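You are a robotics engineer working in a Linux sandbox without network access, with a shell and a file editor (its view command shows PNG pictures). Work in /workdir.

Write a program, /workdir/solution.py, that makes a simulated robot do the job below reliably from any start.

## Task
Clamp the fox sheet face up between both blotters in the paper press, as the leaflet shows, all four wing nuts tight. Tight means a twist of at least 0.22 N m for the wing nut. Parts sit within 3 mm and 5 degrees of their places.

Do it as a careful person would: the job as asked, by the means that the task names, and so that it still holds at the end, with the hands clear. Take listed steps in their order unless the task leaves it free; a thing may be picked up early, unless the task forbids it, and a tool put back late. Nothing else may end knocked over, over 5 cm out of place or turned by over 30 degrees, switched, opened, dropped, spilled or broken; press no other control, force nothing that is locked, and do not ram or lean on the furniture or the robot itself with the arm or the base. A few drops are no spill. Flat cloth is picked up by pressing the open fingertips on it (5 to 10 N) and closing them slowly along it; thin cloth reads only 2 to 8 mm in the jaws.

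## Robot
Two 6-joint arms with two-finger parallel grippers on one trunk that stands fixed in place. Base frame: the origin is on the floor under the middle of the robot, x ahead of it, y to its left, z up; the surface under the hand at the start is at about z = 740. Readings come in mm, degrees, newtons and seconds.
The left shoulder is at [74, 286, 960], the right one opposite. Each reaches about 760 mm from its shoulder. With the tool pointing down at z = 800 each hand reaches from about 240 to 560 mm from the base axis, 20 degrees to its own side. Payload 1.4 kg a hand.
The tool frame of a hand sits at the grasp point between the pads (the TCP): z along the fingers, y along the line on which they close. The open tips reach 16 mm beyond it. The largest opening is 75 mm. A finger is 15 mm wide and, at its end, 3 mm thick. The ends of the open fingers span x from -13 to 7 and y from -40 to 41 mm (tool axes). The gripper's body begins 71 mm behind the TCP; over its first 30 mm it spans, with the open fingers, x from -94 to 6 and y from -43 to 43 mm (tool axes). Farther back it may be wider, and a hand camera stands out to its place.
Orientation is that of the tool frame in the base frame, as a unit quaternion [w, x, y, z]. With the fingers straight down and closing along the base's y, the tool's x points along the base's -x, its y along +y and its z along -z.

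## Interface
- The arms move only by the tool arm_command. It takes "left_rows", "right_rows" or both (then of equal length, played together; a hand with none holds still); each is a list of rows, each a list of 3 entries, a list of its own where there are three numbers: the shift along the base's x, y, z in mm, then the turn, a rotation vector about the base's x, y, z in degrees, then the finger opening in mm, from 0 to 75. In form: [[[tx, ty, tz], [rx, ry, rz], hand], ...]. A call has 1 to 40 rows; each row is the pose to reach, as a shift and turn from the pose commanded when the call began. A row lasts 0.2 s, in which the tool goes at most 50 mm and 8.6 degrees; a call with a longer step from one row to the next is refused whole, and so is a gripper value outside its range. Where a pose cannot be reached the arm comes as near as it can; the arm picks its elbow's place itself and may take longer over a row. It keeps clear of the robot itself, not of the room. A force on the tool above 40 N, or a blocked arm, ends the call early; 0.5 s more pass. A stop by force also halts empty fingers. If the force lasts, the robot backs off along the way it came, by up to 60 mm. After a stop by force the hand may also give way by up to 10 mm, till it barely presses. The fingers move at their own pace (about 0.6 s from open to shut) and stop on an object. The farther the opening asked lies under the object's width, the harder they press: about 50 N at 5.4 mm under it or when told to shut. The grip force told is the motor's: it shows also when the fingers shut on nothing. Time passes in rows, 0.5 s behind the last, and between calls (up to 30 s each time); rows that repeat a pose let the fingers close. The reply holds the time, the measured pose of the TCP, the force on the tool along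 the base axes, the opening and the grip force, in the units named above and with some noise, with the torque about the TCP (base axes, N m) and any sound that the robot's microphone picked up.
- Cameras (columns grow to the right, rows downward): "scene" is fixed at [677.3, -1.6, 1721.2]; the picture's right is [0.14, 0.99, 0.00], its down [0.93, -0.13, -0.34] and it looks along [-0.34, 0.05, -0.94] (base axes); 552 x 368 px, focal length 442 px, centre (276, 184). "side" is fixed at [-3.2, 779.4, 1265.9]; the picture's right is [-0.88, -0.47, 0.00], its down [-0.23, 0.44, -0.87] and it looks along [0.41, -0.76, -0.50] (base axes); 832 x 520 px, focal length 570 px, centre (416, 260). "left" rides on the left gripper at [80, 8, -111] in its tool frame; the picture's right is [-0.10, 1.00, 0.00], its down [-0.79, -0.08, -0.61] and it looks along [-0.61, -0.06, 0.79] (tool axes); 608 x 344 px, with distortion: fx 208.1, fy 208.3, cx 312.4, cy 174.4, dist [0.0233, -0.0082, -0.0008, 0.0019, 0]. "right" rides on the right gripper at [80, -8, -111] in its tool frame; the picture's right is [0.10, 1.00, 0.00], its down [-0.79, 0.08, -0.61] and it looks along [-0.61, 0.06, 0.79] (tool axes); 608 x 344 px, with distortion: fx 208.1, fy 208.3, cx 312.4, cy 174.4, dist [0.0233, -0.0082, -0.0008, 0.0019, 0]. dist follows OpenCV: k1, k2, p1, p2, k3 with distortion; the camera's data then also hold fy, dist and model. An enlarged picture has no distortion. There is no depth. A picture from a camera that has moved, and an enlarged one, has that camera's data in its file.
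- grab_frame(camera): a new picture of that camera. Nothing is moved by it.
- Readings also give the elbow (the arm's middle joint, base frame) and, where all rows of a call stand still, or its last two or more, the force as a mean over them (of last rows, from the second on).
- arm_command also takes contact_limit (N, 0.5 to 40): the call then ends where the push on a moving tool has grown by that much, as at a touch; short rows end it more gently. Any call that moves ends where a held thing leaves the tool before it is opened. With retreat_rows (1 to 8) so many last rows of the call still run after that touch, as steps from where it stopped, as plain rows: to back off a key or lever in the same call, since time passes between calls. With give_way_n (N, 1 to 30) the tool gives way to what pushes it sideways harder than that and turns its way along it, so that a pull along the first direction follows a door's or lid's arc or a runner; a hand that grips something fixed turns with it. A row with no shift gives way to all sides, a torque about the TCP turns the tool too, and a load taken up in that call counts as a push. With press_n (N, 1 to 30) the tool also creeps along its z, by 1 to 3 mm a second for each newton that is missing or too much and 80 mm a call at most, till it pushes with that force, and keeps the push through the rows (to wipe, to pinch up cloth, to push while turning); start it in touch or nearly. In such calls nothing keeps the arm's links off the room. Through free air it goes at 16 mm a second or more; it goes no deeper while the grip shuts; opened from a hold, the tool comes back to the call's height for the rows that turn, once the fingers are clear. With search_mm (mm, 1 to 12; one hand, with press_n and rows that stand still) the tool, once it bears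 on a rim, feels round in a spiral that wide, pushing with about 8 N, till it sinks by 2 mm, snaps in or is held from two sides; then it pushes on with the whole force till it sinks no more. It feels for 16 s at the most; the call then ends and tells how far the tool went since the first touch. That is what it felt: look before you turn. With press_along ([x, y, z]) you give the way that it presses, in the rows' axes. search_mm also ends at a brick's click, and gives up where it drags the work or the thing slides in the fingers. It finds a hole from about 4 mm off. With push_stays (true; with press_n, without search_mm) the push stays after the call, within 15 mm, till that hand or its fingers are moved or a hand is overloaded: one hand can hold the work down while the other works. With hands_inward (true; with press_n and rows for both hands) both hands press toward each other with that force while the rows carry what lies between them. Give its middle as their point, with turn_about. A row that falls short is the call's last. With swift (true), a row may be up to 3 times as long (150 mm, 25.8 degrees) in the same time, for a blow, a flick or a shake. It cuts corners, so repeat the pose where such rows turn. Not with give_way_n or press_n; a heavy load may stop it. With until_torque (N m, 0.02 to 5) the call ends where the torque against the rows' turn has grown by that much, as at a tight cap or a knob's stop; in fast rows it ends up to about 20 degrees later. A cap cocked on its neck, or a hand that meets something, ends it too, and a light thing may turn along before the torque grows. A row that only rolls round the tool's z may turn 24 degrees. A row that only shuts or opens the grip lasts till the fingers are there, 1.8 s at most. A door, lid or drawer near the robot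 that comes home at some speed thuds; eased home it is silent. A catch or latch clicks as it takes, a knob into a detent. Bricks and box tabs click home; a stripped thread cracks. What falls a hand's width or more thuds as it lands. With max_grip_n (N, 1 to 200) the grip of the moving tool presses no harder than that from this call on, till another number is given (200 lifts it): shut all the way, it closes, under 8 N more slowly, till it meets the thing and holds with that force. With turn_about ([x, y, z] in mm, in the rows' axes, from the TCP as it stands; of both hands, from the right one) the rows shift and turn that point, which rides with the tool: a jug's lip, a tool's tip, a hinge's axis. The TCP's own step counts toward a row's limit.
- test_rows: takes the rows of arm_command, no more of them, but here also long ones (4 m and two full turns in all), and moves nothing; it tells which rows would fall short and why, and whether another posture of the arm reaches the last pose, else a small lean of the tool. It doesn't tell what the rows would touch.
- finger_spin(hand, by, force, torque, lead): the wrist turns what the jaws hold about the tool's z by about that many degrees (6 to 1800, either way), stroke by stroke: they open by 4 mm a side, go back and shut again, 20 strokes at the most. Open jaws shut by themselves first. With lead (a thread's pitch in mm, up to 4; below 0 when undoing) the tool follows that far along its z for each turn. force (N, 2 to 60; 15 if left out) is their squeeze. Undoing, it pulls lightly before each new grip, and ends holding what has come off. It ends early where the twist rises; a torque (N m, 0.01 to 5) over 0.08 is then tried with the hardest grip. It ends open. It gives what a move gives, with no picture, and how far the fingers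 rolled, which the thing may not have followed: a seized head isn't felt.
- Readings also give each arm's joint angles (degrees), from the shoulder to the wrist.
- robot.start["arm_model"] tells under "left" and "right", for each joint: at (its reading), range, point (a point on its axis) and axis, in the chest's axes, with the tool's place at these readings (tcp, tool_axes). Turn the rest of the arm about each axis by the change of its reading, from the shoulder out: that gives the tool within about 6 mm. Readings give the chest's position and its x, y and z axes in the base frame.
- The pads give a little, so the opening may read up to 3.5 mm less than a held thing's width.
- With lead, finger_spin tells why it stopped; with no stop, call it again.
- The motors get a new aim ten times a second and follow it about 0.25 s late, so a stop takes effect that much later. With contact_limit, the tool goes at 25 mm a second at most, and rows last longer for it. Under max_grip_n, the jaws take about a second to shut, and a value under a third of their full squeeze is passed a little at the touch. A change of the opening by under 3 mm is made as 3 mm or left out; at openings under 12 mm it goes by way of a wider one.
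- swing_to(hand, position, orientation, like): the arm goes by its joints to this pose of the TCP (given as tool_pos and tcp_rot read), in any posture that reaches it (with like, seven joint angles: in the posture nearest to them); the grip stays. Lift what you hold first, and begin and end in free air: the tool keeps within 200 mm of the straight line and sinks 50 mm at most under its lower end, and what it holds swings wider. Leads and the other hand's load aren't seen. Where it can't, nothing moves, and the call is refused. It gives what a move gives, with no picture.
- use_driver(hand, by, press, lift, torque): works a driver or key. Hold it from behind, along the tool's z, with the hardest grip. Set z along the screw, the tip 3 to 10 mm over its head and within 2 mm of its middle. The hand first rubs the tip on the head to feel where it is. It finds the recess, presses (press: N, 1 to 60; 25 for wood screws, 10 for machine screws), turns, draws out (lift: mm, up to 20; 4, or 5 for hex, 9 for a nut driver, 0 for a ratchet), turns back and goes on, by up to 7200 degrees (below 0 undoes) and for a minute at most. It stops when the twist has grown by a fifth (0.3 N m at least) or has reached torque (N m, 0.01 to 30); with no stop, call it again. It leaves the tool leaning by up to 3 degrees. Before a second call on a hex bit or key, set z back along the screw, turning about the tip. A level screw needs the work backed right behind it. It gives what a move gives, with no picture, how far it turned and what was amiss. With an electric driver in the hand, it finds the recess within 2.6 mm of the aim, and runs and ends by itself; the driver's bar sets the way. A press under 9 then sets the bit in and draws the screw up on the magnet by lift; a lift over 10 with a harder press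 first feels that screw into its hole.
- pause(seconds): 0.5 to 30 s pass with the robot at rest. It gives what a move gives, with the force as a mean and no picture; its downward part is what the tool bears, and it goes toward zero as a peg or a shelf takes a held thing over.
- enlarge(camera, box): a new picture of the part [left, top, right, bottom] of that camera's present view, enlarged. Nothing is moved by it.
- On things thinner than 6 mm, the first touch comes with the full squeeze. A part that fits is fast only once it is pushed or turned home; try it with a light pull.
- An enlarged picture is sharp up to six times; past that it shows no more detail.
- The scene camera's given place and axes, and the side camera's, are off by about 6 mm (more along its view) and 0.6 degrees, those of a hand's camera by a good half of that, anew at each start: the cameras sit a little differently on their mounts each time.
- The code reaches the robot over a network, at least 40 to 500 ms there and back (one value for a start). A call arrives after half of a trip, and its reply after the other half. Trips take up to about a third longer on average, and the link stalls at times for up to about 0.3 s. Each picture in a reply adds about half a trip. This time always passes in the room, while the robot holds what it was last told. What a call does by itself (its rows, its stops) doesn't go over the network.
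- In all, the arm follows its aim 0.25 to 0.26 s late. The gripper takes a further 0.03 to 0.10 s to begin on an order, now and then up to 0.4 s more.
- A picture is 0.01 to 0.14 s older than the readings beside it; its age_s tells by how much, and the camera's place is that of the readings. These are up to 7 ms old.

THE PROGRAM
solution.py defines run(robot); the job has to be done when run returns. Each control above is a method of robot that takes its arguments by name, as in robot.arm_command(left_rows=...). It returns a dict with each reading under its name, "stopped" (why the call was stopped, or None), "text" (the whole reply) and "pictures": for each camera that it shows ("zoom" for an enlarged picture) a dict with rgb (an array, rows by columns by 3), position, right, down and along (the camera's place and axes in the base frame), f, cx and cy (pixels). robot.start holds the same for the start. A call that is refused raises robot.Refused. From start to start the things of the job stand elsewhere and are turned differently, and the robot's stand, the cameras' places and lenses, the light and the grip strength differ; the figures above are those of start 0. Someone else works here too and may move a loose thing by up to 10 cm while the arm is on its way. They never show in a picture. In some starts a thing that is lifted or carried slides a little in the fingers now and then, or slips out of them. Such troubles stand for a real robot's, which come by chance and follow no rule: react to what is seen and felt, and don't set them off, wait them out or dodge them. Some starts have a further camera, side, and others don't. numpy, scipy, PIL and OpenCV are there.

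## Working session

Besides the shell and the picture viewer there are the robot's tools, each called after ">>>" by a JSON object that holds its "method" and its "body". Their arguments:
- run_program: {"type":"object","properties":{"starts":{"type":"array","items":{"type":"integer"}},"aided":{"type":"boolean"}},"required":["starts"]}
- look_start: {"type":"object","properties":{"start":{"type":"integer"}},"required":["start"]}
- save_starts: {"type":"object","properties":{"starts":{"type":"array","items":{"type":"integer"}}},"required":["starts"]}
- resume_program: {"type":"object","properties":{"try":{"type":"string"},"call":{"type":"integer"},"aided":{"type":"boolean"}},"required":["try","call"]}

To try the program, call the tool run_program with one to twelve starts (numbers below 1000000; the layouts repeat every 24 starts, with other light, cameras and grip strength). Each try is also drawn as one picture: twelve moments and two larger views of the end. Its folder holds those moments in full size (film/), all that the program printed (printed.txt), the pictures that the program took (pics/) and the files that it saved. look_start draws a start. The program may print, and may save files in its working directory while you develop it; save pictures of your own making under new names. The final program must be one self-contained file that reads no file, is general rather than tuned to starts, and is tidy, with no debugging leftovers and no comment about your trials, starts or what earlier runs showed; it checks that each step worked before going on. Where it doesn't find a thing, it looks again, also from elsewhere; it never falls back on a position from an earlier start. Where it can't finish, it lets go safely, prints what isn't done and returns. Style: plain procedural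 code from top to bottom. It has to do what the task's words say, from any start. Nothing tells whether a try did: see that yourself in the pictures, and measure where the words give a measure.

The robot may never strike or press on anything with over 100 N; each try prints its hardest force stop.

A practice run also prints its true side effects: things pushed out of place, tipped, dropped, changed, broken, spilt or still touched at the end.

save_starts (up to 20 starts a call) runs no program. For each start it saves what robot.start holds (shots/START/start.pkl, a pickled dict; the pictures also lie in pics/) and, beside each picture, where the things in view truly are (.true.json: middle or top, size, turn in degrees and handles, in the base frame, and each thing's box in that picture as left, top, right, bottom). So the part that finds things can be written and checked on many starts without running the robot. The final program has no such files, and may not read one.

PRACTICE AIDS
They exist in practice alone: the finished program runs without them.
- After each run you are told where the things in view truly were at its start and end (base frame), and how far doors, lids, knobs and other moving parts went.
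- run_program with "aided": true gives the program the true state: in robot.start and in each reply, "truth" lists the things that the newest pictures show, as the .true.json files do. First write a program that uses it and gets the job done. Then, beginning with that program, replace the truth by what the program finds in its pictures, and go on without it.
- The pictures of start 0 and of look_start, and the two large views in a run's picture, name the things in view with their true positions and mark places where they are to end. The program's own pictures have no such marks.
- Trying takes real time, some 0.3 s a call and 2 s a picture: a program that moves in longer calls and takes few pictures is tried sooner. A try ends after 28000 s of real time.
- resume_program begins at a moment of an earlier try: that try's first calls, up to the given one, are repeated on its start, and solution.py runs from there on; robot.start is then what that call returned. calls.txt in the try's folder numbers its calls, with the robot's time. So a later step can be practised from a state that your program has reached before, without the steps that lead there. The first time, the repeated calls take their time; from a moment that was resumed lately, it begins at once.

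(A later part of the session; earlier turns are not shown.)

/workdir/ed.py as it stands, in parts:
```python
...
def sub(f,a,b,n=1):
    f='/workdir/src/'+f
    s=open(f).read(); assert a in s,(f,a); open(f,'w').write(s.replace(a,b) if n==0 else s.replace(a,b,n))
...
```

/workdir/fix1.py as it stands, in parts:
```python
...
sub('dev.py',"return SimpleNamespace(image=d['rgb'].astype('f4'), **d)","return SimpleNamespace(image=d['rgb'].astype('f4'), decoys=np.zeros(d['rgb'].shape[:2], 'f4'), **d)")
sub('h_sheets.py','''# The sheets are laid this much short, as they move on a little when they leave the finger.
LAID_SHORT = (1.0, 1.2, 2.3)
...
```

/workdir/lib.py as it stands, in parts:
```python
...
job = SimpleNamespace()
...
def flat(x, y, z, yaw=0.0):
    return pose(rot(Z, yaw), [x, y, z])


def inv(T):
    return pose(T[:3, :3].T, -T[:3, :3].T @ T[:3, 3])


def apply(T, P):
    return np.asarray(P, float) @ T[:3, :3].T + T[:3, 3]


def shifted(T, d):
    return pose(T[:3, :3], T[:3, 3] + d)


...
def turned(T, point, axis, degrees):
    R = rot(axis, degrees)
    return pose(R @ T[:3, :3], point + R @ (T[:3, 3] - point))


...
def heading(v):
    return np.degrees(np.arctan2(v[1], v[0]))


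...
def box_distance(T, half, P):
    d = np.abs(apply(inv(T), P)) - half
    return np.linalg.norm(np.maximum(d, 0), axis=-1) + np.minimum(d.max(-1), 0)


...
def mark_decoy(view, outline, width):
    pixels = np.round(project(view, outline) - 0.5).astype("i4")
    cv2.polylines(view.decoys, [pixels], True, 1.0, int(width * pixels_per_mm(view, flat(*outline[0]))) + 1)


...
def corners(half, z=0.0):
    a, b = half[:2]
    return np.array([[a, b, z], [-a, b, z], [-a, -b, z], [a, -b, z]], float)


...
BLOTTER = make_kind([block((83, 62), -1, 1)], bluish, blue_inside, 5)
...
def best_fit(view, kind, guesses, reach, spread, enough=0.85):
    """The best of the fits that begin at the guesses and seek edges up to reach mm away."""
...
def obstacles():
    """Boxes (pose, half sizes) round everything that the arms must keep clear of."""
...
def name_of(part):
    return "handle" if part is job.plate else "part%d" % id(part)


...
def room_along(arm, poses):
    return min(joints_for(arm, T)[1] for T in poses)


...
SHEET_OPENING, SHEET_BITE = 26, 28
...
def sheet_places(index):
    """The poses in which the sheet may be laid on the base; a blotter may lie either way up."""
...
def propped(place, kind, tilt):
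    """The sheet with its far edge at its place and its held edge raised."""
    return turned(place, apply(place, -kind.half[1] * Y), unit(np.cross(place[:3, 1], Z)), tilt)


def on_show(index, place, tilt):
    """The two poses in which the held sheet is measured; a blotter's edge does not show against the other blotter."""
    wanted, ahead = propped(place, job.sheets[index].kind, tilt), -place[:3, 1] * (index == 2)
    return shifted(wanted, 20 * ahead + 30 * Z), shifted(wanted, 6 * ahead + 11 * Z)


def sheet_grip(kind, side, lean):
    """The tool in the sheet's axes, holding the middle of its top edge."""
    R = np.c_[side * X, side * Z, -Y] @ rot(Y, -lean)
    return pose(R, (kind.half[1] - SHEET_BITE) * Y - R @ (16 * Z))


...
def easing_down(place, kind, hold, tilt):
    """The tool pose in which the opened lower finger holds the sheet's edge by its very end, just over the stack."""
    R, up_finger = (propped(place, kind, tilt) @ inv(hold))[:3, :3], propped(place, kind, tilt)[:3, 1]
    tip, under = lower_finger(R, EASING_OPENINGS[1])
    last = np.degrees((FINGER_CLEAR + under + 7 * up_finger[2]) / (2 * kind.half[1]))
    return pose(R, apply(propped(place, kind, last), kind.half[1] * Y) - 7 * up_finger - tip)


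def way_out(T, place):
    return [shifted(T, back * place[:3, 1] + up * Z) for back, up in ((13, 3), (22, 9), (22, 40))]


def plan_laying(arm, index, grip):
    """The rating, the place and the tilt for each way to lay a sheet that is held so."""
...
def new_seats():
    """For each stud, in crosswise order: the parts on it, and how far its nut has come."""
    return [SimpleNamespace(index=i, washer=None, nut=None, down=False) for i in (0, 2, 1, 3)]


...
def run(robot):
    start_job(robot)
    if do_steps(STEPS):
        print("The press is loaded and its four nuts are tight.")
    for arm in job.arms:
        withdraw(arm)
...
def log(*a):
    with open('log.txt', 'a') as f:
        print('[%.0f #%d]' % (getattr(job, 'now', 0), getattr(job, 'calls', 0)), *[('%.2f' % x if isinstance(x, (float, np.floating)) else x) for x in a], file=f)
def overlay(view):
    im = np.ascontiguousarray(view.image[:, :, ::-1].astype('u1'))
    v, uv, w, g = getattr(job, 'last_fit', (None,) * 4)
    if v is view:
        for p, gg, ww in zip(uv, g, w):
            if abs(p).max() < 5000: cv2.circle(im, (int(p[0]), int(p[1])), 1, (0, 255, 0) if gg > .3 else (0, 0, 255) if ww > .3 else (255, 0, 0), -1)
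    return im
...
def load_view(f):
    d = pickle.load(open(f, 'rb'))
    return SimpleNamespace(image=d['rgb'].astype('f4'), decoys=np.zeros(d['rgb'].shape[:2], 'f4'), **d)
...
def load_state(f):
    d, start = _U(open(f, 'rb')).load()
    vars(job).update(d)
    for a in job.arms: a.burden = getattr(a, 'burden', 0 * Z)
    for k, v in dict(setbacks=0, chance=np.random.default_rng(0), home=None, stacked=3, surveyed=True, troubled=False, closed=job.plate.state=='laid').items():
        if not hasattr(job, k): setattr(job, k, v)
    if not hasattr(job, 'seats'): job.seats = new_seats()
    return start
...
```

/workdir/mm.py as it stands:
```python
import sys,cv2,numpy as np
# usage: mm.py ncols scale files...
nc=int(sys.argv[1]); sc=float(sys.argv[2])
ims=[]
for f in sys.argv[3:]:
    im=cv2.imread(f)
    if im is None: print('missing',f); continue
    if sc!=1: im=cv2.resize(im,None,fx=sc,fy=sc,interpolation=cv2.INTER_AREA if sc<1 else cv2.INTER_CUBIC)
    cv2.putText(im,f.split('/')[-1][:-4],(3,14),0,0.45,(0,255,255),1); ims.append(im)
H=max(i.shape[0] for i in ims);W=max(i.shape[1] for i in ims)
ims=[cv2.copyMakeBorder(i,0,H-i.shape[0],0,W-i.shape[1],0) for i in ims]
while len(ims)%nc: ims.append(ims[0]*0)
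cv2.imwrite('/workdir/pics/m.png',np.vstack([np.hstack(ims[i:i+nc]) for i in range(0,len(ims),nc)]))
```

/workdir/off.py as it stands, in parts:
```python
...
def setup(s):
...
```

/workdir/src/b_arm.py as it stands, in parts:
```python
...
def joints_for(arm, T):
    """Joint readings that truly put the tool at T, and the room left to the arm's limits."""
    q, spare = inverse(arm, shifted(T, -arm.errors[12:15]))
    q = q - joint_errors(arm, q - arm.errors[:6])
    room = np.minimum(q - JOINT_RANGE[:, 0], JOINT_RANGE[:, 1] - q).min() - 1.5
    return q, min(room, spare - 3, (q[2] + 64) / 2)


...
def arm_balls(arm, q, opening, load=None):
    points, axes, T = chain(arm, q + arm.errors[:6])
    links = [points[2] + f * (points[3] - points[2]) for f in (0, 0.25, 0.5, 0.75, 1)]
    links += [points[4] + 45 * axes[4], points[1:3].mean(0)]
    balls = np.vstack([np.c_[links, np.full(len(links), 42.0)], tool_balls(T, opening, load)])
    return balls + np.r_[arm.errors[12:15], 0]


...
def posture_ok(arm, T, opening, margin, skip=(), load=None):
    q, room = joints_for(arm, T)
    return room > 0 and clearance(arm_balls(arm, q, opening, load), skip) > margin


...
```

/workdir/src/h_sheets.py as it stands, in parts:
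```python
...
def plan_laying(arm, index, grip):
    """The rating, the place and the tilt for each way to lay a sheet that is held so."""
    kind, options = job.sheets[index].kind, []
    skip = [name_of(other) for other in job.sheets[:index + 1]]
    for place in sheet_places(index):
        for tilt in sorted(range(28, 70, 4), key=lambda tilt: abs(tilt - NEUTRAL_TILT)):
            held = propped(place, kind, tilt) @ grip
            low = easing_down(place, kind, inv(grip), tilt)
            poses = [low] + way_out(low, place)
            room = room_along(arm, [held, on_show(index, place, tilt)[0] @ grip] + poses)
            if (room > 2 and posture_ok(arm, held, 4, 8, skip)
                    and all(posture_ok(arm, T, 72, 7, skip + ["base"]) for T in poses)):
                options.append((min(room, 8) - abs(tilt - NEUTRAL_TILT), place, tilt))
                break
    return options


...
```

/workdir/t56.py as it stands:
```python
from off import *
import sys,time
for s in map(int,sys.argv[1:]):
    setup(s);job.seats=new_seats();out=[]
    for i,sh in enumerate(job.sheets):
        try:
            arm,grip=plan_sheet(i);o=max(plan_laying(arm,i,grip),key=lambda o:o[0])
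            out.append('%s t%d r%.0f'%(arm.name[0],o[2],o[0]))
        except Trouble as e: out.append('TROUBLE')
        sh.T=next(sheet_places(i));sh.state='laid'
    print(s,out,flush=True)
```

```bash
cd /workdir && cat > t57.py <<'E'
from off import *
import sys,time
for s in map(int,sys.argv[1:]):
    setup(s);job.seats=new_seats();index=0
    sheet=job.sheets[0];skip=[name_of(sheet)]
    print(s,sheet.T[:3,3],job.base[:3,3],heading(job.base[:3,0]))
    for arm, side, lean in itertools.product(job.arms, (1, -1), (-12, 0, 12, 24, 36)):
        grip = sheet_grip(sheet.kind, side, lean)
        room = room_along(arm, [sheet.T @ grip, shifted(sheet.T @ grip, 50 * Z)])
        ok=posture_ok(arm, sheet.T @ grip, SHEET_OPENING, 6, skip)
        print(arm.name,side,lean,'%.1f'%room,ok,[(round(o[0]),o[2]) for o in plan_laying(arm,0,grip)] if room>2 else '')
E
python3 t57.py 0 5 20; grep -h "PLAN" runs/*start{72,96,0,24,48}/log.txt 2>/dev/null | head; cat src/b_arm.py | sed -n 1,260p
```

```text
0 [ 483. -158.  815.] [503.   34.  770.5] 3.0000000000000004
left 1 -12 -177.0 False 
left 1 0 -143.3 False 
left 1 12 -108.2 False 
left 1 24 -72.3 False 
left 1 36 -36.4 False 
left -1 -12 -51.0 False 
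left -1 0 -85.9 False 
left -1 12 -121.9 False 
left -1 24 -157.7 False 
left -1 36 -192.4 False 
right 1 -12 -38.1 False 
right 1 0 -3.7 True 
right 1 12 19.7 True []
right 1 24 30.2 True []
right 1 36 38.8 True []
right -1 -12 -40.7 False 
right -1 0 -41.9 False 
right -1 12 -43.8 False 
right -1 24 -46.1 False 
right -1 36 -53.0 False 
5 [583. -58. 815.] [560.  167.  770.5] -1.0
left 1 -12 -200.6 False 
left 1 0 -160.7 False 
left 1 12 -118.2 False 
left 1 24 -74.2 False 
left 1 36 -29.7 False 
left -1 -12 -47.3 False 
left -1 0 -91.0 False 
left -1 12 -134.7 False 
left -1 24 -177.1 False 
left -1 36 -216.8 False 
right 1 -12 -159.8 False 
right 1 0 -118.2 False 
right 1 12 -72.9 False 
right 1 24 -25.0 False 
right 1 36 12.5 True [(-16, 56)]
right -1 -12 -34.9 False 
right -1 0 -43.4 False 
right -1 12 -90.3 False 
right -1 24 -134.7 False 
right -1 36 -175.3 False 
20 [ 483. -208.  815.] [466.   19.  770.5] 1.0
left 1 -12 -209.7 False 
left 1 0 -177.5 False 
left 1 12 -144.1 False 
left 1 24 -110.3 False 
left 1 36 -76.5 False 
left -1 -12 -90.3 False 
left -1 0 -123.1 False 
left -1 12 -157.1 False 
left -1 24 -191.4 False 
left -1 36 -224.9 False 
right 1 -12 -26.9 False 
right 1 0 2.5 True [(4, 40)]
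right 1 12 22.9 True [(4, 40)]
right 1 24 32.9 True [(-4, 48)]
right 1 36 41.3 True [(-8, 52)]
right -1 -12 -48.1 False 
right -1 0 -48.8 False 
right -1 12 -50.0 False 
right -1 24 -51.4 False 
right -1 36 -53.1 False 
[92 #75] PLAN right 60 [-0.21 -0.98 -0.  ]
[189 #156] PLAN right 36 [-0.21 -0.98  0.  ]
[359 #309] PLAN right 36 [-0.21 -0.98  0.  ]
[415 #350] PLAN left [ 0.42  0.   -0.91]
[104 #75] PLAN right 68 [-0.41 -0.91  0.  ]
[252 #172] PLAN right 36 [-0.21 -0.98  0.  ]
[355 #256] PLAN right 36 [-0.21 -0.98  0.  ]
[416 #297] PLAN left [ 0.42  0.   -0.91]
[78 #49] PLAN right 60 [-0.21 -0.98  0.  ]
[154 #105] PLAN right 32 [-0.21 -0.98  0.  ]
# ---------------------------------------------------------------- arm model

JOINT_RANGE = np.array([[-148, 148], [-88, 118], [-88, 85], [-178, -2], [-88, 88], [-118, 118.0]])
UPPER_ARM, FOREARM, WRIST, HAND = 264.0, np.array([245.0, 0, 60]), 74.0, np.array([44.0, 0, 166.3])
FRICTION_BAND = np.array([0.19, 0.7, 0.45, 0.35, 0.34, 0.34])
GEAR_PLAY = 0.15
SOFTNESS = np.array([0.8, 0.8, 0.8, 5.7, 5.7, 5.7])
# Spread of the arm's errors: joint zeros, sag, place of the arm, mount of its camera.
ERROR_SPREAD = np.array([1, 1, 2, 3, 3, 2, 0.01, 0.1, 0.3, 0.5, 0.4, 0.01,
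                         15, 15, 15, 4, 4, 4, 0.4, 0.4, 0.4])


def chain(arm, q):
    """Points on the joint axes, the axes and the tool pose for joint angles q."""
    R1 = rot(Z, q[0])
    R2, R3, R4 = (R1 @ rot(Y, pitch) for pitch in np.cumsum(q[1:4]))
    R5 = R4 @ rot(X, q[4])
    R6 = R5 @ rot(Z, q[5]) @ FLIP
    steps = [arm.root, R1 @ [20, 0, 0], R2[:, 2] * UPPER_ARM, R3 @ FOREARM, -R4[:, 2] * WRIST, 0 * Z]
    points = np.cumsum(steps, axis=0)
    axes = np.array([Z, R1[:, 1], R1[:, 1], R1[:, 1], R4[:, 0], R5[:, 2]])
    return points, axes, pose(R6, points[5] + R6 @ HAND)


def forward(arm, q):
    return chain(arm, q)[2]


def levers(arm, q, point=0 * Z):
    """For each joint, how far a degree moves the point that lies at this offset from the TCP."""
    points, axes, T = chain(arm, q)
    return np.radians(np.cross(axes, T[:3, 3] + point - points))


def inverse(arm, T):
    """Joint angles for a tool pose, and how many mm the arm is short of full stretch."""
    wrist = T[:3, 3] - T[:3, :3] @ HAND - arm.root
    pan = heading(wrist)
    M = rot(Z, -pan) @ T[:3, :3] @ FLIP
    pitch, side, roll = np.degrees([np.arctan2(M[0, 2], M[2, 2]), np.arcsin(np.clip(-M[1, 2], -1, 1)),
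                                    np.arctan2(M[1, 0], M[1, 1])])
    v = rot(Z, -pan) @ wrist - [20, 0, 0] + rot(Y, pitch)[:, 2] * WRIST
    span, fore = np.hypot(v[0], v[2]), np.linalg.norm(FOREARM)
    bend = np.arccos(np.clip((span ** 2 - UPPER_ARM ** 2 - fore ** 2) / (2 * UPPER_ARM * fore), -1, 1))
    lift = np.degrees(np.arctan2(v[0], v[2]) - np.arctan2(fore * np.sin(bend), UPPER_ARM + fore * np.cos(bend)))
    elbow = np.degrees(bend - np.arctan2(FOREARM[0], FOREARM[2]))
    return np.array([pan, lift, elbow, pitch - lift - elbow, side, roll]), UPPER_ARM + fore - span


def gravity_torques(arm, q):
    points, axes, T = chain(arm, q)
    masses = [(1, 1.4, points[1:3].mean(0)), (2, 1.0, points[2:4].mean(0)), (4, 0.9, points[4]),
              (5, 0.7, points[4] + 85 * T[:3, 2])]
    torques = np.zeros(6)
    for joint, kg, centre in masses:
        torques[:joint + 1] += (np.cross(centre - points, -0.00981 * kg * Z) * axes).sum(1)[:joint + 1]
    return torques - [0, 7, 4, 0, 0, 0]


def load_torques(arm, q):
    """The joint torques from the burden, the force that is expected on the tool."""
    return np.degrees(levers(arm, q)) @ arm.burden / 1000 if arm.burden.any() else np.zeros(6)


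def joint_errors(arm, q):
    return arm.errors[:6] + arm.errors[6:12] * (gravity_torques(arm, q) + load_torques(arm, q))


def true_pose(arm, q, play=0.0):
    return shifted(forward(arm, q + joint_errors(arm, q) + play * np.eye(6)[0]), arm.errors[12:15])


def joints_for(arm, T):
    """Joint readings that truly put the tool at T, and the room left to the arm's limits."""
    q, spare = inverse(arm, shifted(T, -arm.errors[12:15]))
    q = q - joint_errors(arm, q - arm.errors[:6])
    room = np.minimum(q - JOINT_RANGE[:, 0], JOINT_RANGE[:, 1] - q).min() - 1.5
    return q, min(room, spare - 3, (q[2] + 64) / 2)


def tool_pose(arm):
    return true_pose(arm, arm.q, arm.play)


def camera_mount(arm):
    return twisted(arm.mount, arm.errors[15:])


def read_pose(reading, name):
    w, x, y, z = reading[name + "_tcp_rot"]
    return pose(Rotation.from_quat([x, y, z, w]).as_matrix(), reading[name + "_tool_pos"])


def read_joints(arm, reading):
    """The joint angles, from their own readings and the finer one of the tool's position."""
    signs = [-arm.side, 1, 1, 1, arm.side, arm.side]
    q = (np.delete(reading[arm.name + "_joint angles"], 2) - [0, 0, 90, 90, 90, 0]) * signs
    L = levers(arm, q)
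    return q + L @ np.linalg.solve(L.T @ L + 4 * np.eye(3), reading[arm.name + "_tool_pos"] - forward(arm, q)[:3, 3])


def make_arm(name):
    start = job.robot.start
    first_axis = start["arm_model"][name]["point"][0]
    T = read_pose(start, name)
    arm = SimpleNamespace(name=name, side=1 if name == "left" else -1, command=T, errors=np.zeros(21),
                          root=np.add(start["chest position"], [first_axis[0], first_axis[1], 0]),
                          mount=inv(T) @ camera_pose(start["pictures"][name]), play=0.0,
                          opening=75.0, held=None, hold=None, load=None, burden=0 * Z, sag=np.zeros(6),
                          adrift=False, calibrated=False)
    arm.q = read_joints(arm, start)
    return arm


def note(reply):
    """Takes over the readings of a reply."""
    for arm in job.arms:
        if arm.name + "_tool_pos" in reply:
            q = read_joints(arm, reply)
            arm.play = np.clip(arm.play - (q[0] - arm.q[0]), -GEAR_PLAY, GEAR_PLAY)
            arm.q, arm.angles = q, list(reply[arm.name + "_joint angles"])
            arm.gap = reply[arm.name + "_finger_gap"]
            arm.force = np.array(reply.get(arm.name + "_mean force", reply[arm.name + "_wrist_force"]))
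            arm.torque = np.array(reply[arm.name + "_wrist_torque"])  # DEV
    return reply


# ---------------------------------------------------------------- clearance

def hand_balls(opening):
    """Balls (x, y, z, radius) that fill the hand, in tool axes."""
    finger = [(4, 1.5, 14, 2), (-3, 1.5, 14, 2), (3, 2.5, 5, 3), (-11, 2.5, 4, 3), (2, 3.5, -6, 4),
              (-19, 3.5, -6, 4), (0, 6, -20, 6), (-16, 6, -20, 6), (-32, 5, -20, 6), (-4, 10, -38, 10),
              (-26, 10, -38, 10), (-48, 9, -40, 9), (-6, 16, -57, 12), (-34, 16, -57, 12),
              (-62, 16, -57, 12), (-86, 16, -57, 11)]
    balls = [(x, s * (y + opening / 2), z, r) for x, y, z, r in finger for s in (1, -1)]
    balls += [(x, y, -78, 12) for x in (-5, -32, -60, -86) for y in (-32, 0, 32)]
    balls += [(-44, 0, z, 31) for z in (-105, -135)] + [(-44, 0, -170, 40), (-84, 0, -100, 16)]
    balls += [(x, 0, -124, 10) for x in (10, 35, 60)] + [(87, 0, -121, 20)]
    return np.array(balls, float)


def tool_balls(T, opening, load=None):
    balls = hand_balls(opening)
    if load is not None:
        balls = np.vstack([balls, load])
    return np.c_[apply(T, balls[:, :3]), balls[:, 3]]


def arm_balls(arm, q, opening, load=None):
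    points, axes, T = chain(arm, q + arm.errors[:6])
    links = [points[2] + f * (points[3] - points[2]) for f in (0, 0.25, 0.5, 0.75, 1)]
    links += [points[4] + 45 * axes[4], points[1:3].mean(0)]
    balls = np.vstack([np.c_[links, np.full(len(links), 42.0)], tool_balls(T, opening, load)])
    return balls + np.r_[arm.errors[12:15], 0]


def clearances(balls, skip=()):
    """For each thing of the room, the least distance to it from the balls."""
    return np.array([(box_distance(T, half, balls[..., :3]) - balls[..., 3]).min(-1)
                     for name, (T, half) in obstacles().items() if not name.startswith(tuple(skip))])


def clearance(balls, skip=()):
    return clearances(balls, skip).min()


def arms_apart(arm, balls):
    other = job.arms[arm is job.arms[0]]
    theirs = arm_balls(other, other.q, other.opening, other.load)[::2]
    ours = balls.reshape(-1, 4)[::3]
    return (np.linalg.norm(ours[:, None, :3] - theirs[:, :3], axis=2) - ours[:, 3:] - theirs[:, 3]).min()


def posture_ok(arm, T, opening, margin, skip=(), load=None):
    q, room = joints_for(arm, T)
    return room > 0 and clearance(arm_balls(arm, q, opening, load), skip) > margin


def leg_clear(arm, qa, qb, margin):
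    """Whether the joints can go straight from qa to qb; less room is asked to things close to the ends."""
    for degrees in (12, 1.5):
        steps = int(np.abs((qb - qa) * [1.5, 1.5, 1.2, 1, 1, 0.6]).max() / degrees) + 2
        balls = np.array([arm_balls(arm, q, arm.opening, arm.load) for q in np.linspace(qa, qb, steps)])
        room = clearances(balls)
        if (room.min(1) < np.minimum(margin, room[:, [0, -1]].min(1) - 1)).any() or arms_apart(arm, balls) < 25:
            return False
    return True


def plan(arm, goal, margin=22):
    """Joint waypoints from the present posture to the goal that keep clear of the room."""
    def raised(q, height, back):
        T = true_pose(arm, q)
        inward = unit((arm.root - T[:3, 3]) * [1, 1, 0])
        high = joints_for(arm, shifted(T, height * Z + back * inward))[0]
        return np.clip(high, JOINT_RANGE[:, 0] + [4, 4, 26, 4, 4, 4], JOINT_RANGE[:, 1] - 4)

    lifts = [(0, 0), (35, 0), (80, 10), (140, 30), (210, 60)]
    pairs = sorted(itertools.product(lifts, lifts), key=lambda p: p[0][0] + p[1][0])
    routes = [[raised(arm.q, *a)] * (a[0] > 0) + [raised(goal, *b)] * (b[0] > 0) for a, b in pairs]
    for a, b in pairs:
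        first, last = raised(arm.q, *a), raised(goal, *b)
        for folded in ([5, -5, -85], [-10, 0, -75]):
            middle = (first + last) / 2
            middle[1:4] = folded
            routes.append([first, middle, last])
    known = {}
    ends = clearances(np.array([arm_balls(arm, q, arm.opening, arm.load) for q in (arm.q, goal)]))
    for route in routes:
        points = [arm.q] + route + [goal]
        room = clearances(np.array([arm_balls(arm, q, arm.opening, arm.load) for q in points]))
        if (room.min(1) < np.minimum(margin, ends.min(1) - 1)).any():
            continue
        for qa, qb in zip(points, points[1:]):
            key = (qa.tobytes(), qb.tobytes())
            if key not in known:
                known[key] = leg_clear(arm, qa, qb, margin)
            if not known[key]:
                break
        else:
            return points[1:]
    if margin > 8:
        return plan(arm, goal, margin / 2)
    raise Trouble("no clear way for the %s arm" % arm.name)


# ---------------------------------------------------------------- motion

def send(arm, commands, opening=None, **options):
    """Plays commanded tool poses as rows and returns the last reply."""
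    if opening is not None:
        arm.opening = float(np.clip(opening, 0, 75))
    for first in range(0, len(commands), 40):
        part = commands[first:first + 40]
        steps = [between(arm.command, T) for T in part]
        rows = [[d[:3].tolist(), d[3:].tolist(), arm.opening] for d in steps]
        reply = note(job.robot.arm_command(**{arm.name + "_rows": rows}, **options))
        record(arm, [arm.command] + part, options)  # DEV
        arm.command = part[-1]
        if reply["stopped"]:
            arm.command, arm.adrift = forward(arm, arm.q), True
            break
        short = re.search(r"out of reach.*?row (\d+)", reply["text"])
        if short:
            arm.command, arm.adrift = part[min(int(short[1]), len(part)) - 1], True
            break
    return reply


def joint_rows(arm, waypoints, speed, start=None):
    """Commanded poses along joint waypoints at up to speed mm a row, eased at both ends."""
    points = [inverse(arm, arm.command)[0] if start is None else start] + list(waypoints)
    fine = [points[0]]
    for qa, qb in zip(points, points[1:]):
        count = int(np.abs(qb - qa).max() / 2) + 1
        fine += [qa + (qb - qa) * (i + 1) / count for i in range(count)]
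    poses = [forward(arm, q) for q in fine]
    steps = np.array([between(A, B) for A, B in zip(poses, poses[1:])])
    cost = np.maximum(np.linalg.norm(steps[:, :3], axis=1) / speed,
```

```bash
cd /workdir && cat > t58.py <<'E'
from off import *
import sys,time
s=int(sys.argv[1])
setup(s);job.seats=new_seats();index=0
sheet=job.sheets[0];skip=[name_of(sheet)];kind=sheet.kind
arm=job.arms[1]
for lean in (4,12,24):
  grip = sheet_grip(sheet.kind, 1, lean)
  for k,place in enumerate(sheet_places(0)):
    out=[]
    for tilt in range(28,86,8):
        held = propped(place, kind, tilt) @ grip
        low = easing_down(place, kind, inv(grip), tilt)
        poses = [low] + way_out(low, place)
        room = room_along(arm, [held, on_show(index, place, tilt)[0] @ grip] + poses)
        def cl(T,op,sk):
            c={n:(box_distance(U, half, b[..., :3]) - b[..., 3]).min() for b in [arm_balls(arm,joints_for(arm,T)[0],op)] for n,(U,half) in obstacles().items() if not n.startswith(tuple(sk))}
            n=min(c,key=c.get);return c[n],n
        if room>-10: out.append('%d: %.0f h%.0f%s p%.0f%s'%((tilt,room)+cl(held,4,skip)+min(cl(T,72,skip+['base']) for T in poses)))
    print(lean,k,out)
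E
python3 t58.py 0; sed -n 260,406p src/b_arm.py
```

```text
4 0 []
4 1 []
4 2 ['28: 23 h-8part140609173935088 p-24part140609173935088', '36: 20 h22part140609173935088 p-12part140609173935088', '44: 15 h42part140609173935088 p-12part140609173935088', '52: 8 h67part140609173935088 p-6part140609173935088']
4 3 []
12 0 []
12 1 []
12 2 ['28: 31 h-9part140609173935088 p-20part140609173935088', '36: 28 h17part140609173935088 p-11part140609173935088', '44: 24 h41part140609173935088 p-12part140609173935088', '52: 19 h66part140609173935088 p-10part140609173935088', '60: 12 h81base p-3part140609173935088', '68: -6 h88base p6part140609173935088']
12 3 []
24 0 []
24 1 []
24 2 ['28: 39 h-10part140609173935088 p-18part140609173935088', '36: 37 h10part140609173935088 p-12part140609173935088', '44: 34 h39part140609173935088 p-11part140609173935088', '52: 30 h66part140609173935088 p-10part140609173935088', '60: 24 h81base p-7part140609173935088', '68: 18 h87base p4part140609173935088', '76: 7 h91base p14part140609173935088']
24 3 []
    cost = np.maximum(np.linalg.norm(steps[:, :3], axis=1) / speed,
                      np.linalg.norm(steps[:, 3:], axis=1) / min(8.0, speed / 3))
    along = np.r_[0, np.cumsum(cost + 1e-9)]
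    count = int(along[-1]) + 1
    pace = np.r_[0.5, np.ones(count - 1), 0.5] if count > 2 else np.ones(count)
    marks = np.cumsum(pace) / pace.sum() * along[-1]
    return [forward(arm, np.array([np.interp(m, along, joint) for joint in np.transpose(fine)])) for m in marks]


def against_friction(arm, goal, start):
    """The joint command that ends at the goal readings although the joints drag."""
    drag = FRICTION_BAND * np.clip((goal - start) / 0.12, -1, 1)
    command = goal + arm.sag + drag - SOFTNESS * load_torques(arm, goal)
    return np.clip(command, JOINT_RANGE[:, 0] + 0.3, JOINT_RANGE[:, 1] - 0.3)


def goal_joints(arm, T):
    q, room = joints_for(arm, T)
    if room < -30:
        raise Trouble("out of the %s arm's reach" % arm.name)
    q[0] -= np.clip(arm.play - 3 * (q[0] - arm.play - arm.q[0]), -GEAR_PLAY, GEAR_PLAY)
    return q


def checked(reply):
    if reply["stopped"]:
        raise (Slip if "left the tool" in reply["stopped"] else Trouble)("the arm was stopped: " + reply["stopped"])
    return reply


def regain(arm):
    """Sets the commanded pose anew, in free air: it drifts over many calls, and is lost where one ends early."""
    T = forward(arm, against_friction(arm, arm.q, arm.q))
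    x, y, z, w = Rotation.from_matrix(T[:3, :3]).as_quat()
    try:
        note(job.robot.swing_to(hand=arm.name, position=T[:3, 3].tolist(), orientation=[w, x, y, z], like=arm.angles))
    except job.robot.Refused as refusal:  # DEV
        return log("REGAIN refused", refusal)  # DEV
    except job.robot.Refused:
        return
    log("regain", arm.name, arm.adrift, between(T, forward(arm, arm.q)))  # DEV
    arm.command, arm.adrift = T, False


def travel_joints(arm, goal, speed=46):
    """Goes to a posture in free air by a clear way, slowing down at its corners."""
    regain(arm)
    route, rows = plan(arm, goal), []
    route = [against_friction(arm, end, start) for start, end in zip([arm.q] + route, route)]
    for start, end in zip([None] + route, route):
        rows += joint_rows(arm, [end], speed, start)
    return checked(send(arm, rows))


def travel(arm, T, opening=None, speed=46):
    """Takes the tool to a pose in free air, with the other arm folded away."""
    if opening is not None and abs(opening - arm.opening) > 2:
        arm.opening = opening
    park(job.arms[arm is job.arms[0]])
    return travel_joints(arm, goal_joints(arm, T), speed)


def glide_route(arm, poses):
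    """Joint commands that take the tool along straight lines through the poses."""
    route, here, q = [], tool_pose(arm), arm.q
    for T in poses:
        d = between(here, T)
        count = int(max(np.linalg.norm(d[:3]) / 8, np.linalg.norm(d[3:]) / 4)) + 1
        for i in range(count):
            goal = goal_joints(arm, twisted(here, d * (i + 1) / count))
            route.append(against_friction(arm, goal, q))
            q = goal
        here = T
    return route


def glide(arm, *poses, opening=None, speed=20, **options):
    return send(arm, joint_rows(arm, glide_route(arm, poses), speed), opening, **options)


def wrist_step(arm, shift):
    """The change of the wrist's joints that shifts the tool so in the level."""
    L = levers(arm, arm.q + arm.errors[:6], 10 * tool_pose(arm)[:3, 2])[3:5, :2]
    return np.r_[0, 0, 0, np.linalg.solve(L @ L.T + 0.3 * np.eye(2), L @ shift), 0]


def settle(arm, T, within=0.8, tries=6):
    """Corrects the command until the readings put the tool at T; the wrist takes up the last bit."""
    for _ in range(tries):
        if arm.adrift:
            regain(arm)
        off = between(tool_pose(arm), T)
        aside, close = np.hypot(*off[:2]), abs(off[2]) < 1 + within and np.linalg.norm(off[3:]) < 1.4
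        if close and aside < within:
            return
        goal = goal_joints(arm, T)
        if close and aside < 3:
            goal = arm.q + wrist_step(arm, off[:2])
        moving = np.abs(goal - arm.q) > 0.05
        command = np.where(moving, against_friction(arm, goal, arm.q), inverse(arm, arm.command)[0])
        checked(send(arm, joint_rows(arm, [command], 20)))
        limit = 0.4 + np.linalg.norm(arm.burden) / 3
        arm.sag = np.clip(arm.sag + 0.3 * (goal - arm.q) * moving, -limit, limit)
    log("settle gave up", between(tool_pose(arm), T))  # DEV


def trim(arm, miss):
    """Takes up with the wrist alone the level miss that the function tells; the other joints rest in their friction."""
    leads, each = np.outer([0, 0.3, -0.3], np.ones(6)), np.arange(6)
    for _ in range(8):
        log("trim", miss())  # DEV
        step = -wrist_step(arm, miss())
        way = (np.sign(step) * (np.abs(step) > [1, 1, 1, 0.11, 0.14, 1])).astype(int)
        if not way.any():
            return
        goal = arm.q + step * np.abs(way)
        checked(send(arm, [forward(arm, goal + leads[way, each] - SOFTNESS * load_torques(arm, goal))] * 2))
        leads[way, each] += 0.7 * (goal - arm.q) * np.abs(way)


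def dip(arm, depth):
    """Lowers the tool by the shoulder alone, which keeps it on a known arc however the joints stick."""
    turn = FRICTION_BAND[1] - depth / levers(arm, arm.q + arm.errors[:6])[1, 2]
    rest = arm.q - SOFTNESS * load_torques(arm, arm.q)
    angles = np.linspace(0, turn, int(depth / 2.5) + 3)
    return checked(send(arm, [forward(arm, rest + np.eye(6)[1] * angle) for angle in angles]))


def dip_way(arm):
    """How the tool moves for each mm that it dips."""
    way = levers(arm, arm.q + arm.errors[:6])[1]
    return -way / way[2]


def fingers(arm, opening):
    """Opens or shuts the fingers and returns the gap."""
    send(arm, [arm.command], opening)
    return arm.gap


def park(arm):
    """Folds the arm away to its own side, out of the fixed camera's view of the board."""
    goal = np.array([85 * arm.side, -5, 5, -20, 0, 0.0])
    if np.abs(goal - arm.q).max() > 5:
        travel_joints(arm, goal)
```

```bash
cd /workdir && python3 - <<'E'
from ed import *
sub('h_sheets.py','sorted(range(28, 70, 4), key','sorted(range(28, 78, 4), key')
sub('h_sheets.py','(1, -1), (-12, 0, 12, 24, 36)):','(1, -1), (-12, 0, 12, 24, 36, 46)):')
E
python3 build.py; python3 t56.py 0 5 20; cat t54.py t55.py t50.py t51.py; grep -n "held\|laid \|touch \|ease" runs/064_start111/log.txt | sed -n 1,400p | grep -n "12[0-9]_\|13[0-3]_"
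```

```text
0 ['r t72 r-28', 'r t36 r8', 'r t36 r8']
5 ['l t36 r8', 'r t36 r8', 'r t36 r8']
20 ['r t40 r4', 'r t36 r8', 'r t36 r8']
from off import *
import sys,re
run='runs/061_start100'
load_state(run+'/state_trouble699.pkl')
for n in ('322','429','681','786','895','1001','1110','1215','1321'):
    v=load_view(f'{run}/dbg/{n}_look.pkl')
    T,f=locate_small(v,WASHER,apply(v.guess,WASHER.middle),18,[v.guess])
    print(n,T[:3,3],tilt_of(T).round(),heading(T[:3,2]).round(),round(f,2)); cv2.imwrite(f'pics/o_w{n}.jpg',overlay(v))
for l in open(run+'/log.txt'):
    m=re.search(r'\] (\d+)_small \[(4[45]\d)\. +(3[34]\d)\.\]',l)
    if m and int(m[1])<440:
        v=load_view(f'{run}/dbg/{m[1]}_small.pkl')
        T,f=locate_small(v,WASHER,np.array([int(m[2]),int(m[3]),754.]),14)
        print(m[1],v.T[2,3].round(),T[:3,3],tilt_of(T).round(),heading(T[:3,2]).round(),round(f,2),'old',l.split()[-1]); cv2.imwrite(f'pics/o_w{m[1]}.jpg',overlay(v))
from off import *
load_state('runs/061_start100/state_trouble699.pkl')
job.setbacks=0
for a in job.arms: a.q=np.array([85*a.side,-5,5,-20,0,0.]);a.command=forward(a,a.q)
w=loose(job.washers)[0]
def fake(arm,part,*g): print('   pick',arm.name,g,'room',round(room_for(arm,grip_pose(part,*g),36,[name_of(part)]),1)); return False
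lib.pick_small=fake
for yaw in (-84,96,-40,0,50):
  for dy in (0,-6):
    w.T=pose(rot(Z,yaw+90)@rot(X,90),[449,336+dy,759]); t0=time.time()
    print(yaw,dy,round(heading(w.T[:3,2])))
    try: move_small([w],[job.arms[0]],job.base)
    except Trouble as e: print(e)
    print('   %.1fs'%(time.time()-t0))
import re,glob,sys
for d in sorted(glob.glob('runs/06[14]_start*')+sum([glob.glob('runs/%s_start*'%a) for a in sys.argv[1:]],[]),key=lambda s:int(s.split('start')[1])):
    L=open(d+'/log.txt').read().splitlines()
    try: i=[k for k,l in enumerate(L) if 'snapshot laid2' in l][0]
    except: continue
    j=max(k for k in range(i) if 'PLAN' in L[k])
    s=d.split('start')[1]+' '+' '.join(L[j].split()[3:5])
    for l in L[j:i]:
        if '_held' in l: s+=' | '+l.split()[2][:3]+' '+re.sub(r'\s+',' ',l.split('_held')[1])
    for l in L[i:]:
        if '_laid 2' in l: s+=' => '+re.search(r'\[[^\]]*\]',l.split('_laid')[1])[0]; break
    print(s)
from off import *
import re,glob,sys
for d in sorted(sum([glob.glob('runs/%s_start*'%a) for a in sys.argv[1:]],[]),key=lambda s:int(s.split('start')[1])):
    L=open(d+'/log.txt').read().splitlines()
    s=d.split('start')[1]
    for idx in range(3):
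        try: i=[k for k,l in enumerate(L) if 'snapshot laid%d'%idx in l][0]
        except: continue
        load_state(d+'/state_laid%d.pkl'%idx)
        T=job.sheets[idx].T
        fwd=-T[:3,1]; 
        for l in L[i:]:
            if '_laid %d'%idx in l: o=np.array(re.search(r'\[([^\]]*)\]',l.split('_laid')[1])[1].split(),float); break
        w=job.base[:3,:3]@np.r_[o[:2],0]
        dr=[l for l in L[:i] if '_drift' in l][-1]; dr=np.array(re.search(r'\[([^\]]*)\]',l.split(']',1)[1] if 0 else dr.split('_drift')[1])[1].split(),float)
        t=[l for l in L[:i] if 'touch [' in l][-1]; t=np.array(re.search(r'\[([^\]]*)\]',t.split('touch')[1])[1].split(),float)
        n=sum('slide with' in l for l in L[i:next((k for k in range(i+1,len(L)) if 'snapshot' in L[k] and 'trouble' not in L[k]),len(L))])
        s+=' | %5.1f %5.1f %4.1f  dz %4.1f t %4.1f %4.1f n%d'%(w@fwd,np.cross(fwd,w)[2],o[2],dr[2],t[:3]@fwd,t[2],n)
    print(s)
88:257:[439 #324] 120_laid 1 [-0.35  0.6  -2.49] 0.97 90
89:262:[453 #331] 122_laid 1 [-0.05  0.9  -2.4 ] 0.97 120
90:263:[453 #333] 123_laid 0 [ 0.64  0.77 -2.18] 0.99 120
91:269:[472 #343] 125_held [-5.83  6.03  0.   -2.26 -0.12 -1.39] 0.70
92:272:[474 #347] 128_held [-2.62  4.42  0.   -0.49 -0.06  0.28] 0.55
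93:273:[474 #348] 129_held [-2.41  4.53 -0.06 -1.14 -0.29 -0.35] 0.64
96:280:[496 #358] 131_laid 2 [ -4.72 -19.1   -0.93] 0.53 120
97:284:[513 #365] 132_laid 2 [ -5.17 -18.8   -0.93] 0.69 55
98:285:[516 #367] 133_laid 2 [ -5.47 -17.25  -0.75] 0.68 54
```

```bash
cd /workdir && cat > t59.py <<'E'
from off import *
import sys,re
def test(run,names):
    load_state(f'runs/{run}/state_laid2.pkl')
    L=open(f'runs/{run}/log.txt').read()
    for n in names:
        v=load_view(f'runs/{run}/dbg/{n}_held.pkl')
        d=load_view([f for f in sorted(glob.glob(f'runs/{run}/dbg/*_drift.pkl')) if int(f.split('/')[-1][:3])<=int(names[-1])][-1])
        arm=min(range(2),key=lambda i:v.gaps[i])
        expected=v.tools[arm]@d.hold;pinch=apply(v.tools[arm],10*Z)
        for decoy in (0,1):
            if decoy: mark_decoy(v, apply(job.sheets[0].T, corners(BLOTTER.half)), 3)
            guesses=[turned(expected @ flat(0, y, 0), pinch, expected[:3, 2], 0) for y in (0,-8,8,-16)]
            T,f=best_fit(v,BLOTTER,guesses,6,[5,5,0.02,1,1,3])
            print(run,n,decoy,(inv(expected)@T)[:3,3],round(f,2))
            cv2.imwrite(f'pics/o_{run[-3:]}_{n}_{decoy}.jpg',overlay(v))
test('064_start111',['125','128','129'])
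E
python3 t59.py; python3 mm.py 2 1 pics/o_111_125_0.jpg pics/o_111_125_1.jpg pics/o_111_129_0.jpg pics/o_111_129_1.jpg
```

```text
064_start111 125 0 [-1.23 10.78 -2.24] 0.78
064_start111 125 1 [-1.3  10.92 -2.35] 0.7
064_start111 128 0 [ 0.05 10.6  -1.91] 0.82
064_start111 128 1 [ 0.04 10.6  -1.91] 0.8
064_start111 129 0 [-0.07 10.62 -1.93] 0.81
064_start111 129 1 [-0.08 10.62 -1.93] 0.79
```

View /workdir/pics/m.png

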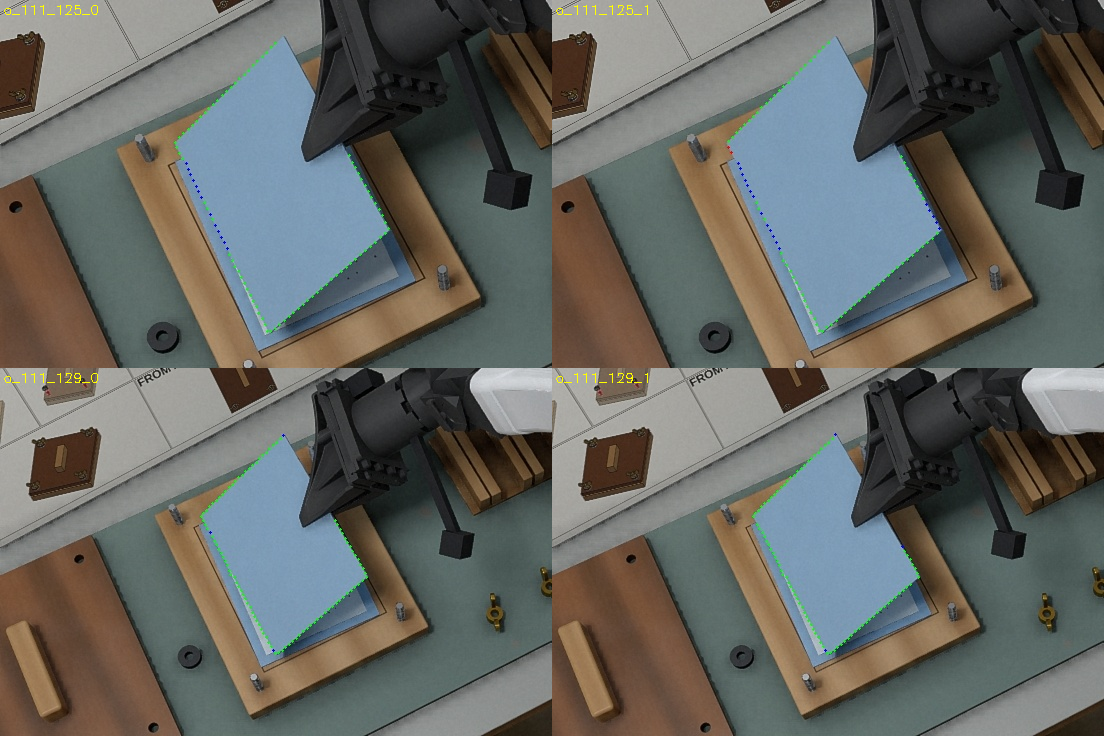

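```bash
cd /workdir && ls runs/065_start121 runs/065_start121/film; ls runs/065_start121/pics | wc -l; ls runs/065_start121/pics | tail -8; cat runs/065_start121/printed.txt; tail -130 runs/065_start121/calls.txt | cut -c1-110 | awk 'NR%1==0' | tail -60
```

```text
runs/065_start121:
calls.txt
film
film.png
pics
printed.txt
solution.py

runs/065_start121/film:
00_0s.png
01_49s.png
02_129s.png
03_211s.png
04_328s.png
05_501s.png
06_779s.png
07_960s.png
08_1188s.png
09_1462s.png
10_1999s.png
11_2243s.png
746
951_zoom.json
951_zoom.png
954_zoom.json
954_zoom.png
961_zoom.json
961_zoom.png
997_zoom.json
997_zoom.png
A part shifted in the fingers as it was set down.
Not done: tightening the nuts, looking at the press, sliding the press back to its place (a nut does not stand on its stud as it should).
1296 2167.9 s arm_command
1297 2169.1 s arm_command
1298 2172.4 s arm_command
1299 2173.7 s arm_command
1300 2174.7 s swing_to
1301 2174.9 s enlarge
1302 2176.9 s pause
1303 2177.8 s arm_command
1304 2178.9 s arm_command
1305 2180.7 s arm_command
1306 2182.4 s pause
1307 2183.3 s arm_command
1308 2184.2 s arm_command
1309 2185.2 s swing_to
1310 2189.0 s arm_command
1311 2189.2 s enlarge
1312 2189.9 s enlarge
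1313 2190.3 s enlarge
1314 2190.6 s enlarge
1315 2190.9 s enlarge
1316 2191.3 s enlarge
1317 2191.6 s enlarge
1318 2191.9 s enlarge
1319 2193.0 s swing_to
1320 2196.8 s arm_command
1321 2197.2 s enlarge
1322 2199.2 s arm_command
1323 2200.5 s arm_command
1324 2203.9 s arm_command
1325 2205.0 s arm_command
1326 2205.9 s swing_to
1327 2206.1 s enlarge
1328 2208.1 s pause
1329 2209.0 s arm_command
1330 2210.2 s arm_command
1331 2211.9 s arm_command
1332 2213.7 s pause
1333 2214.7 s arm_command
1334 2215.7 s arm_command
1335 2216.7 s swing_to
1336 2220.6 s arm_command
1337 2220.8 s enlarge
1338 2221.4 s enlarge
1339 2221.9 s enlarge
1340 2222.2 s enlarge
1341 2222.6 s enlarge
1342 2222.9 s enlarge
1343 2223.2 s enlarge
1344 2223.6 s enlarge
1345 2224.6 s swing_to
1346 2228.4 s arm_command
1347 2228.6 s enlarge
1348 2230.6 s arm_command
1349 2231.8 s arm_command
1350 2235.2 s arm_command
1351 2236.3 s arm_command
1352 2237.3 s swing_to
1353 2237.5 s enlarge
1354 2238.7 s swing_to
1355 2242.7 s arm_command
```

```bash
cd /workdir && ls runs/065_start121/pics/*.png | sed 's/.*\///' | sort -n | tail -130 | tr '\n' ' '; cat runs/065_start121/pics/997_zoom.json | head -c 600; cat mm.py
```

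```text
997_zoom.png 1009_zoom.png 1013_zoom.png 1026_zoom.png 1030_zoom.png 1042_zoom.png 1046_zoom.png 1055_zoom.png 1059_zoom.png 1071_zoom.png 1075_zoom.png 1085_zoom.png 1095_zoom.png 1096_zoom.png 1098_zoom.png 1099_zoom.png 1100_zoom.png 1101_zoom.png 1102_zoom.png 1103_zoom.png 1106_zoom.png 1113_zoom.png 1123_zoom.png 1124_zoom.png 1125_zoom.png 1126_zoom.png 1127_zoom.png 1128_zoom.png 1129_zoom.png 1130_zoom.png 1133_zoom.png 1139_zoom.png 1149_zoom.png 1150_zoom.png 1151_zoom.png 1152_zoom.png 1153_zoom.png 1154_zoom.png 1155_zoom.png 1156_zoom.png 1159_zoom.png 1166_zoom.png 1177_zoom.png 1178_zoom.png 1179_zoom.png 1180_zoom.png 1181_zoom.png 1182_zoom.png 1183_zoom.png 1184_zoom.png 1187_zoom.png 1193_zoom.png 1203_zoom.png 1204_zoom.png 1205_zoom.png 1206_zoom.png 1207_zoom.png 1208_zoom.png 1209_zoom.png 1210_zoom.png 1213_zoom.png 1219_zoom.png 1229_zoom.png 1230_zoom.png 1231_zoom.png 1232_zoom.png 1233_zoom.png 1234_zoom.png 1235_zoom.png 1236_zoom.png 1239_zoom.png 1245_zoom.png 1255_zoom.png 1256_zoom.png 1257_zoom.png 1258_zoom.png 1259_zoom.png 1261_zoom.png 1262_zoom.png 1263_zoom.png 1266_zoom.png 1272_zoom.png 1282_zoom.png 1283_zoom.png 1284_zoom.png 1285_zoom.png 1286_zoom.png 1287_zoom.png 1288_zoom.png 1289_zoom.png 1292_zoom.png 1298_zoom.png 1308_zoom.png 1309_zoom.png 1310_zoom.png 1311_zoom.png 1312_zoom.png 1313_zoom.png 1314_zoom.png 1315_zoom.png 1318_zoom.png 1324_zoom.png 1328_zoom.png 1341_zoom.png 1345_zoom.png 1351_zoom.png 1355_zoom.png 1362_zoom.png 1366_zoom.png 1372_zoom.png 1382_zoom.png 1383_zoom.png 1384_zoom.png 1385_zoom.png 1386_zoom.png 1387_zoom.png 1388_zoom.png 1389_zoom.png 1392_zoom.png 1398_zoom.png 1409_zoom.png 1410_zoom.png 1411_zoom.png 1412_zoom.png 1413_zoom.png 1414_zoom.png 1415_zoom.png 1416_zoom.png 1419_zoom.png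 1425_zoom.png {"position": [328.0, 402.3, 913.8], "right": [0.9929, -0.086, 0.0822], "down": [-0.1186, -0.6625, 0.7396], "along": [-0.0092, -0.7441, -0.6679], "f": 616.2, "cx": 317.6, "cy": 190.0, "age_s": 0.029}import sys,cv2,numpy as np
# usage: mm.py ncols scale files...
nc=int(sys.argv[1]); sc=float(sys.argv[2])
ims=[]
for f in sys.argv[3:]:
    im=cv2.imread(f)
    if im is None: print('missing',f); continue
    if sc!=1: im=cv2.resize(im,None,fx=sc,fy=sc,interpolation=cv2.INTER_AREA if sc<1 else cv2.INTER_CUBIC)
    cv2.putText(im,f.split('/')[-1][:-4],(3,14),0,0.45,(0,255,255),1); ims.append(im)
H=max(i.shape[0] for i in ims);W=max(i.shape[1] for i in ims)
ims=[cv2.copyMakeBorder(i,0,H-i.shape[0],0,W-i.shape[1],0) for i in ims]
while len(ims)%nc: ims.append(ims[0]*0)
cv2.imwrite('/workdir/pics/m.png',np.vstack([np.hstack(ims[i:i+nc]) for i in range(0,len(ims),nc)]))
```

```bash
cd /workdir/runs/065_start121/pics && python3 /workdir/mm.py 3 0.7 1071_zoom.png 1075_zoom.png 1085_zoom.png 1106_zoom.png 1113_zoom.png 1133_zoom.png 1139_zoom.png 1318_zoom.png 1324_zoom.png 1392_zoom.png 1398_zoom.png 1425_zoom.png
```

```text
(no output)
```

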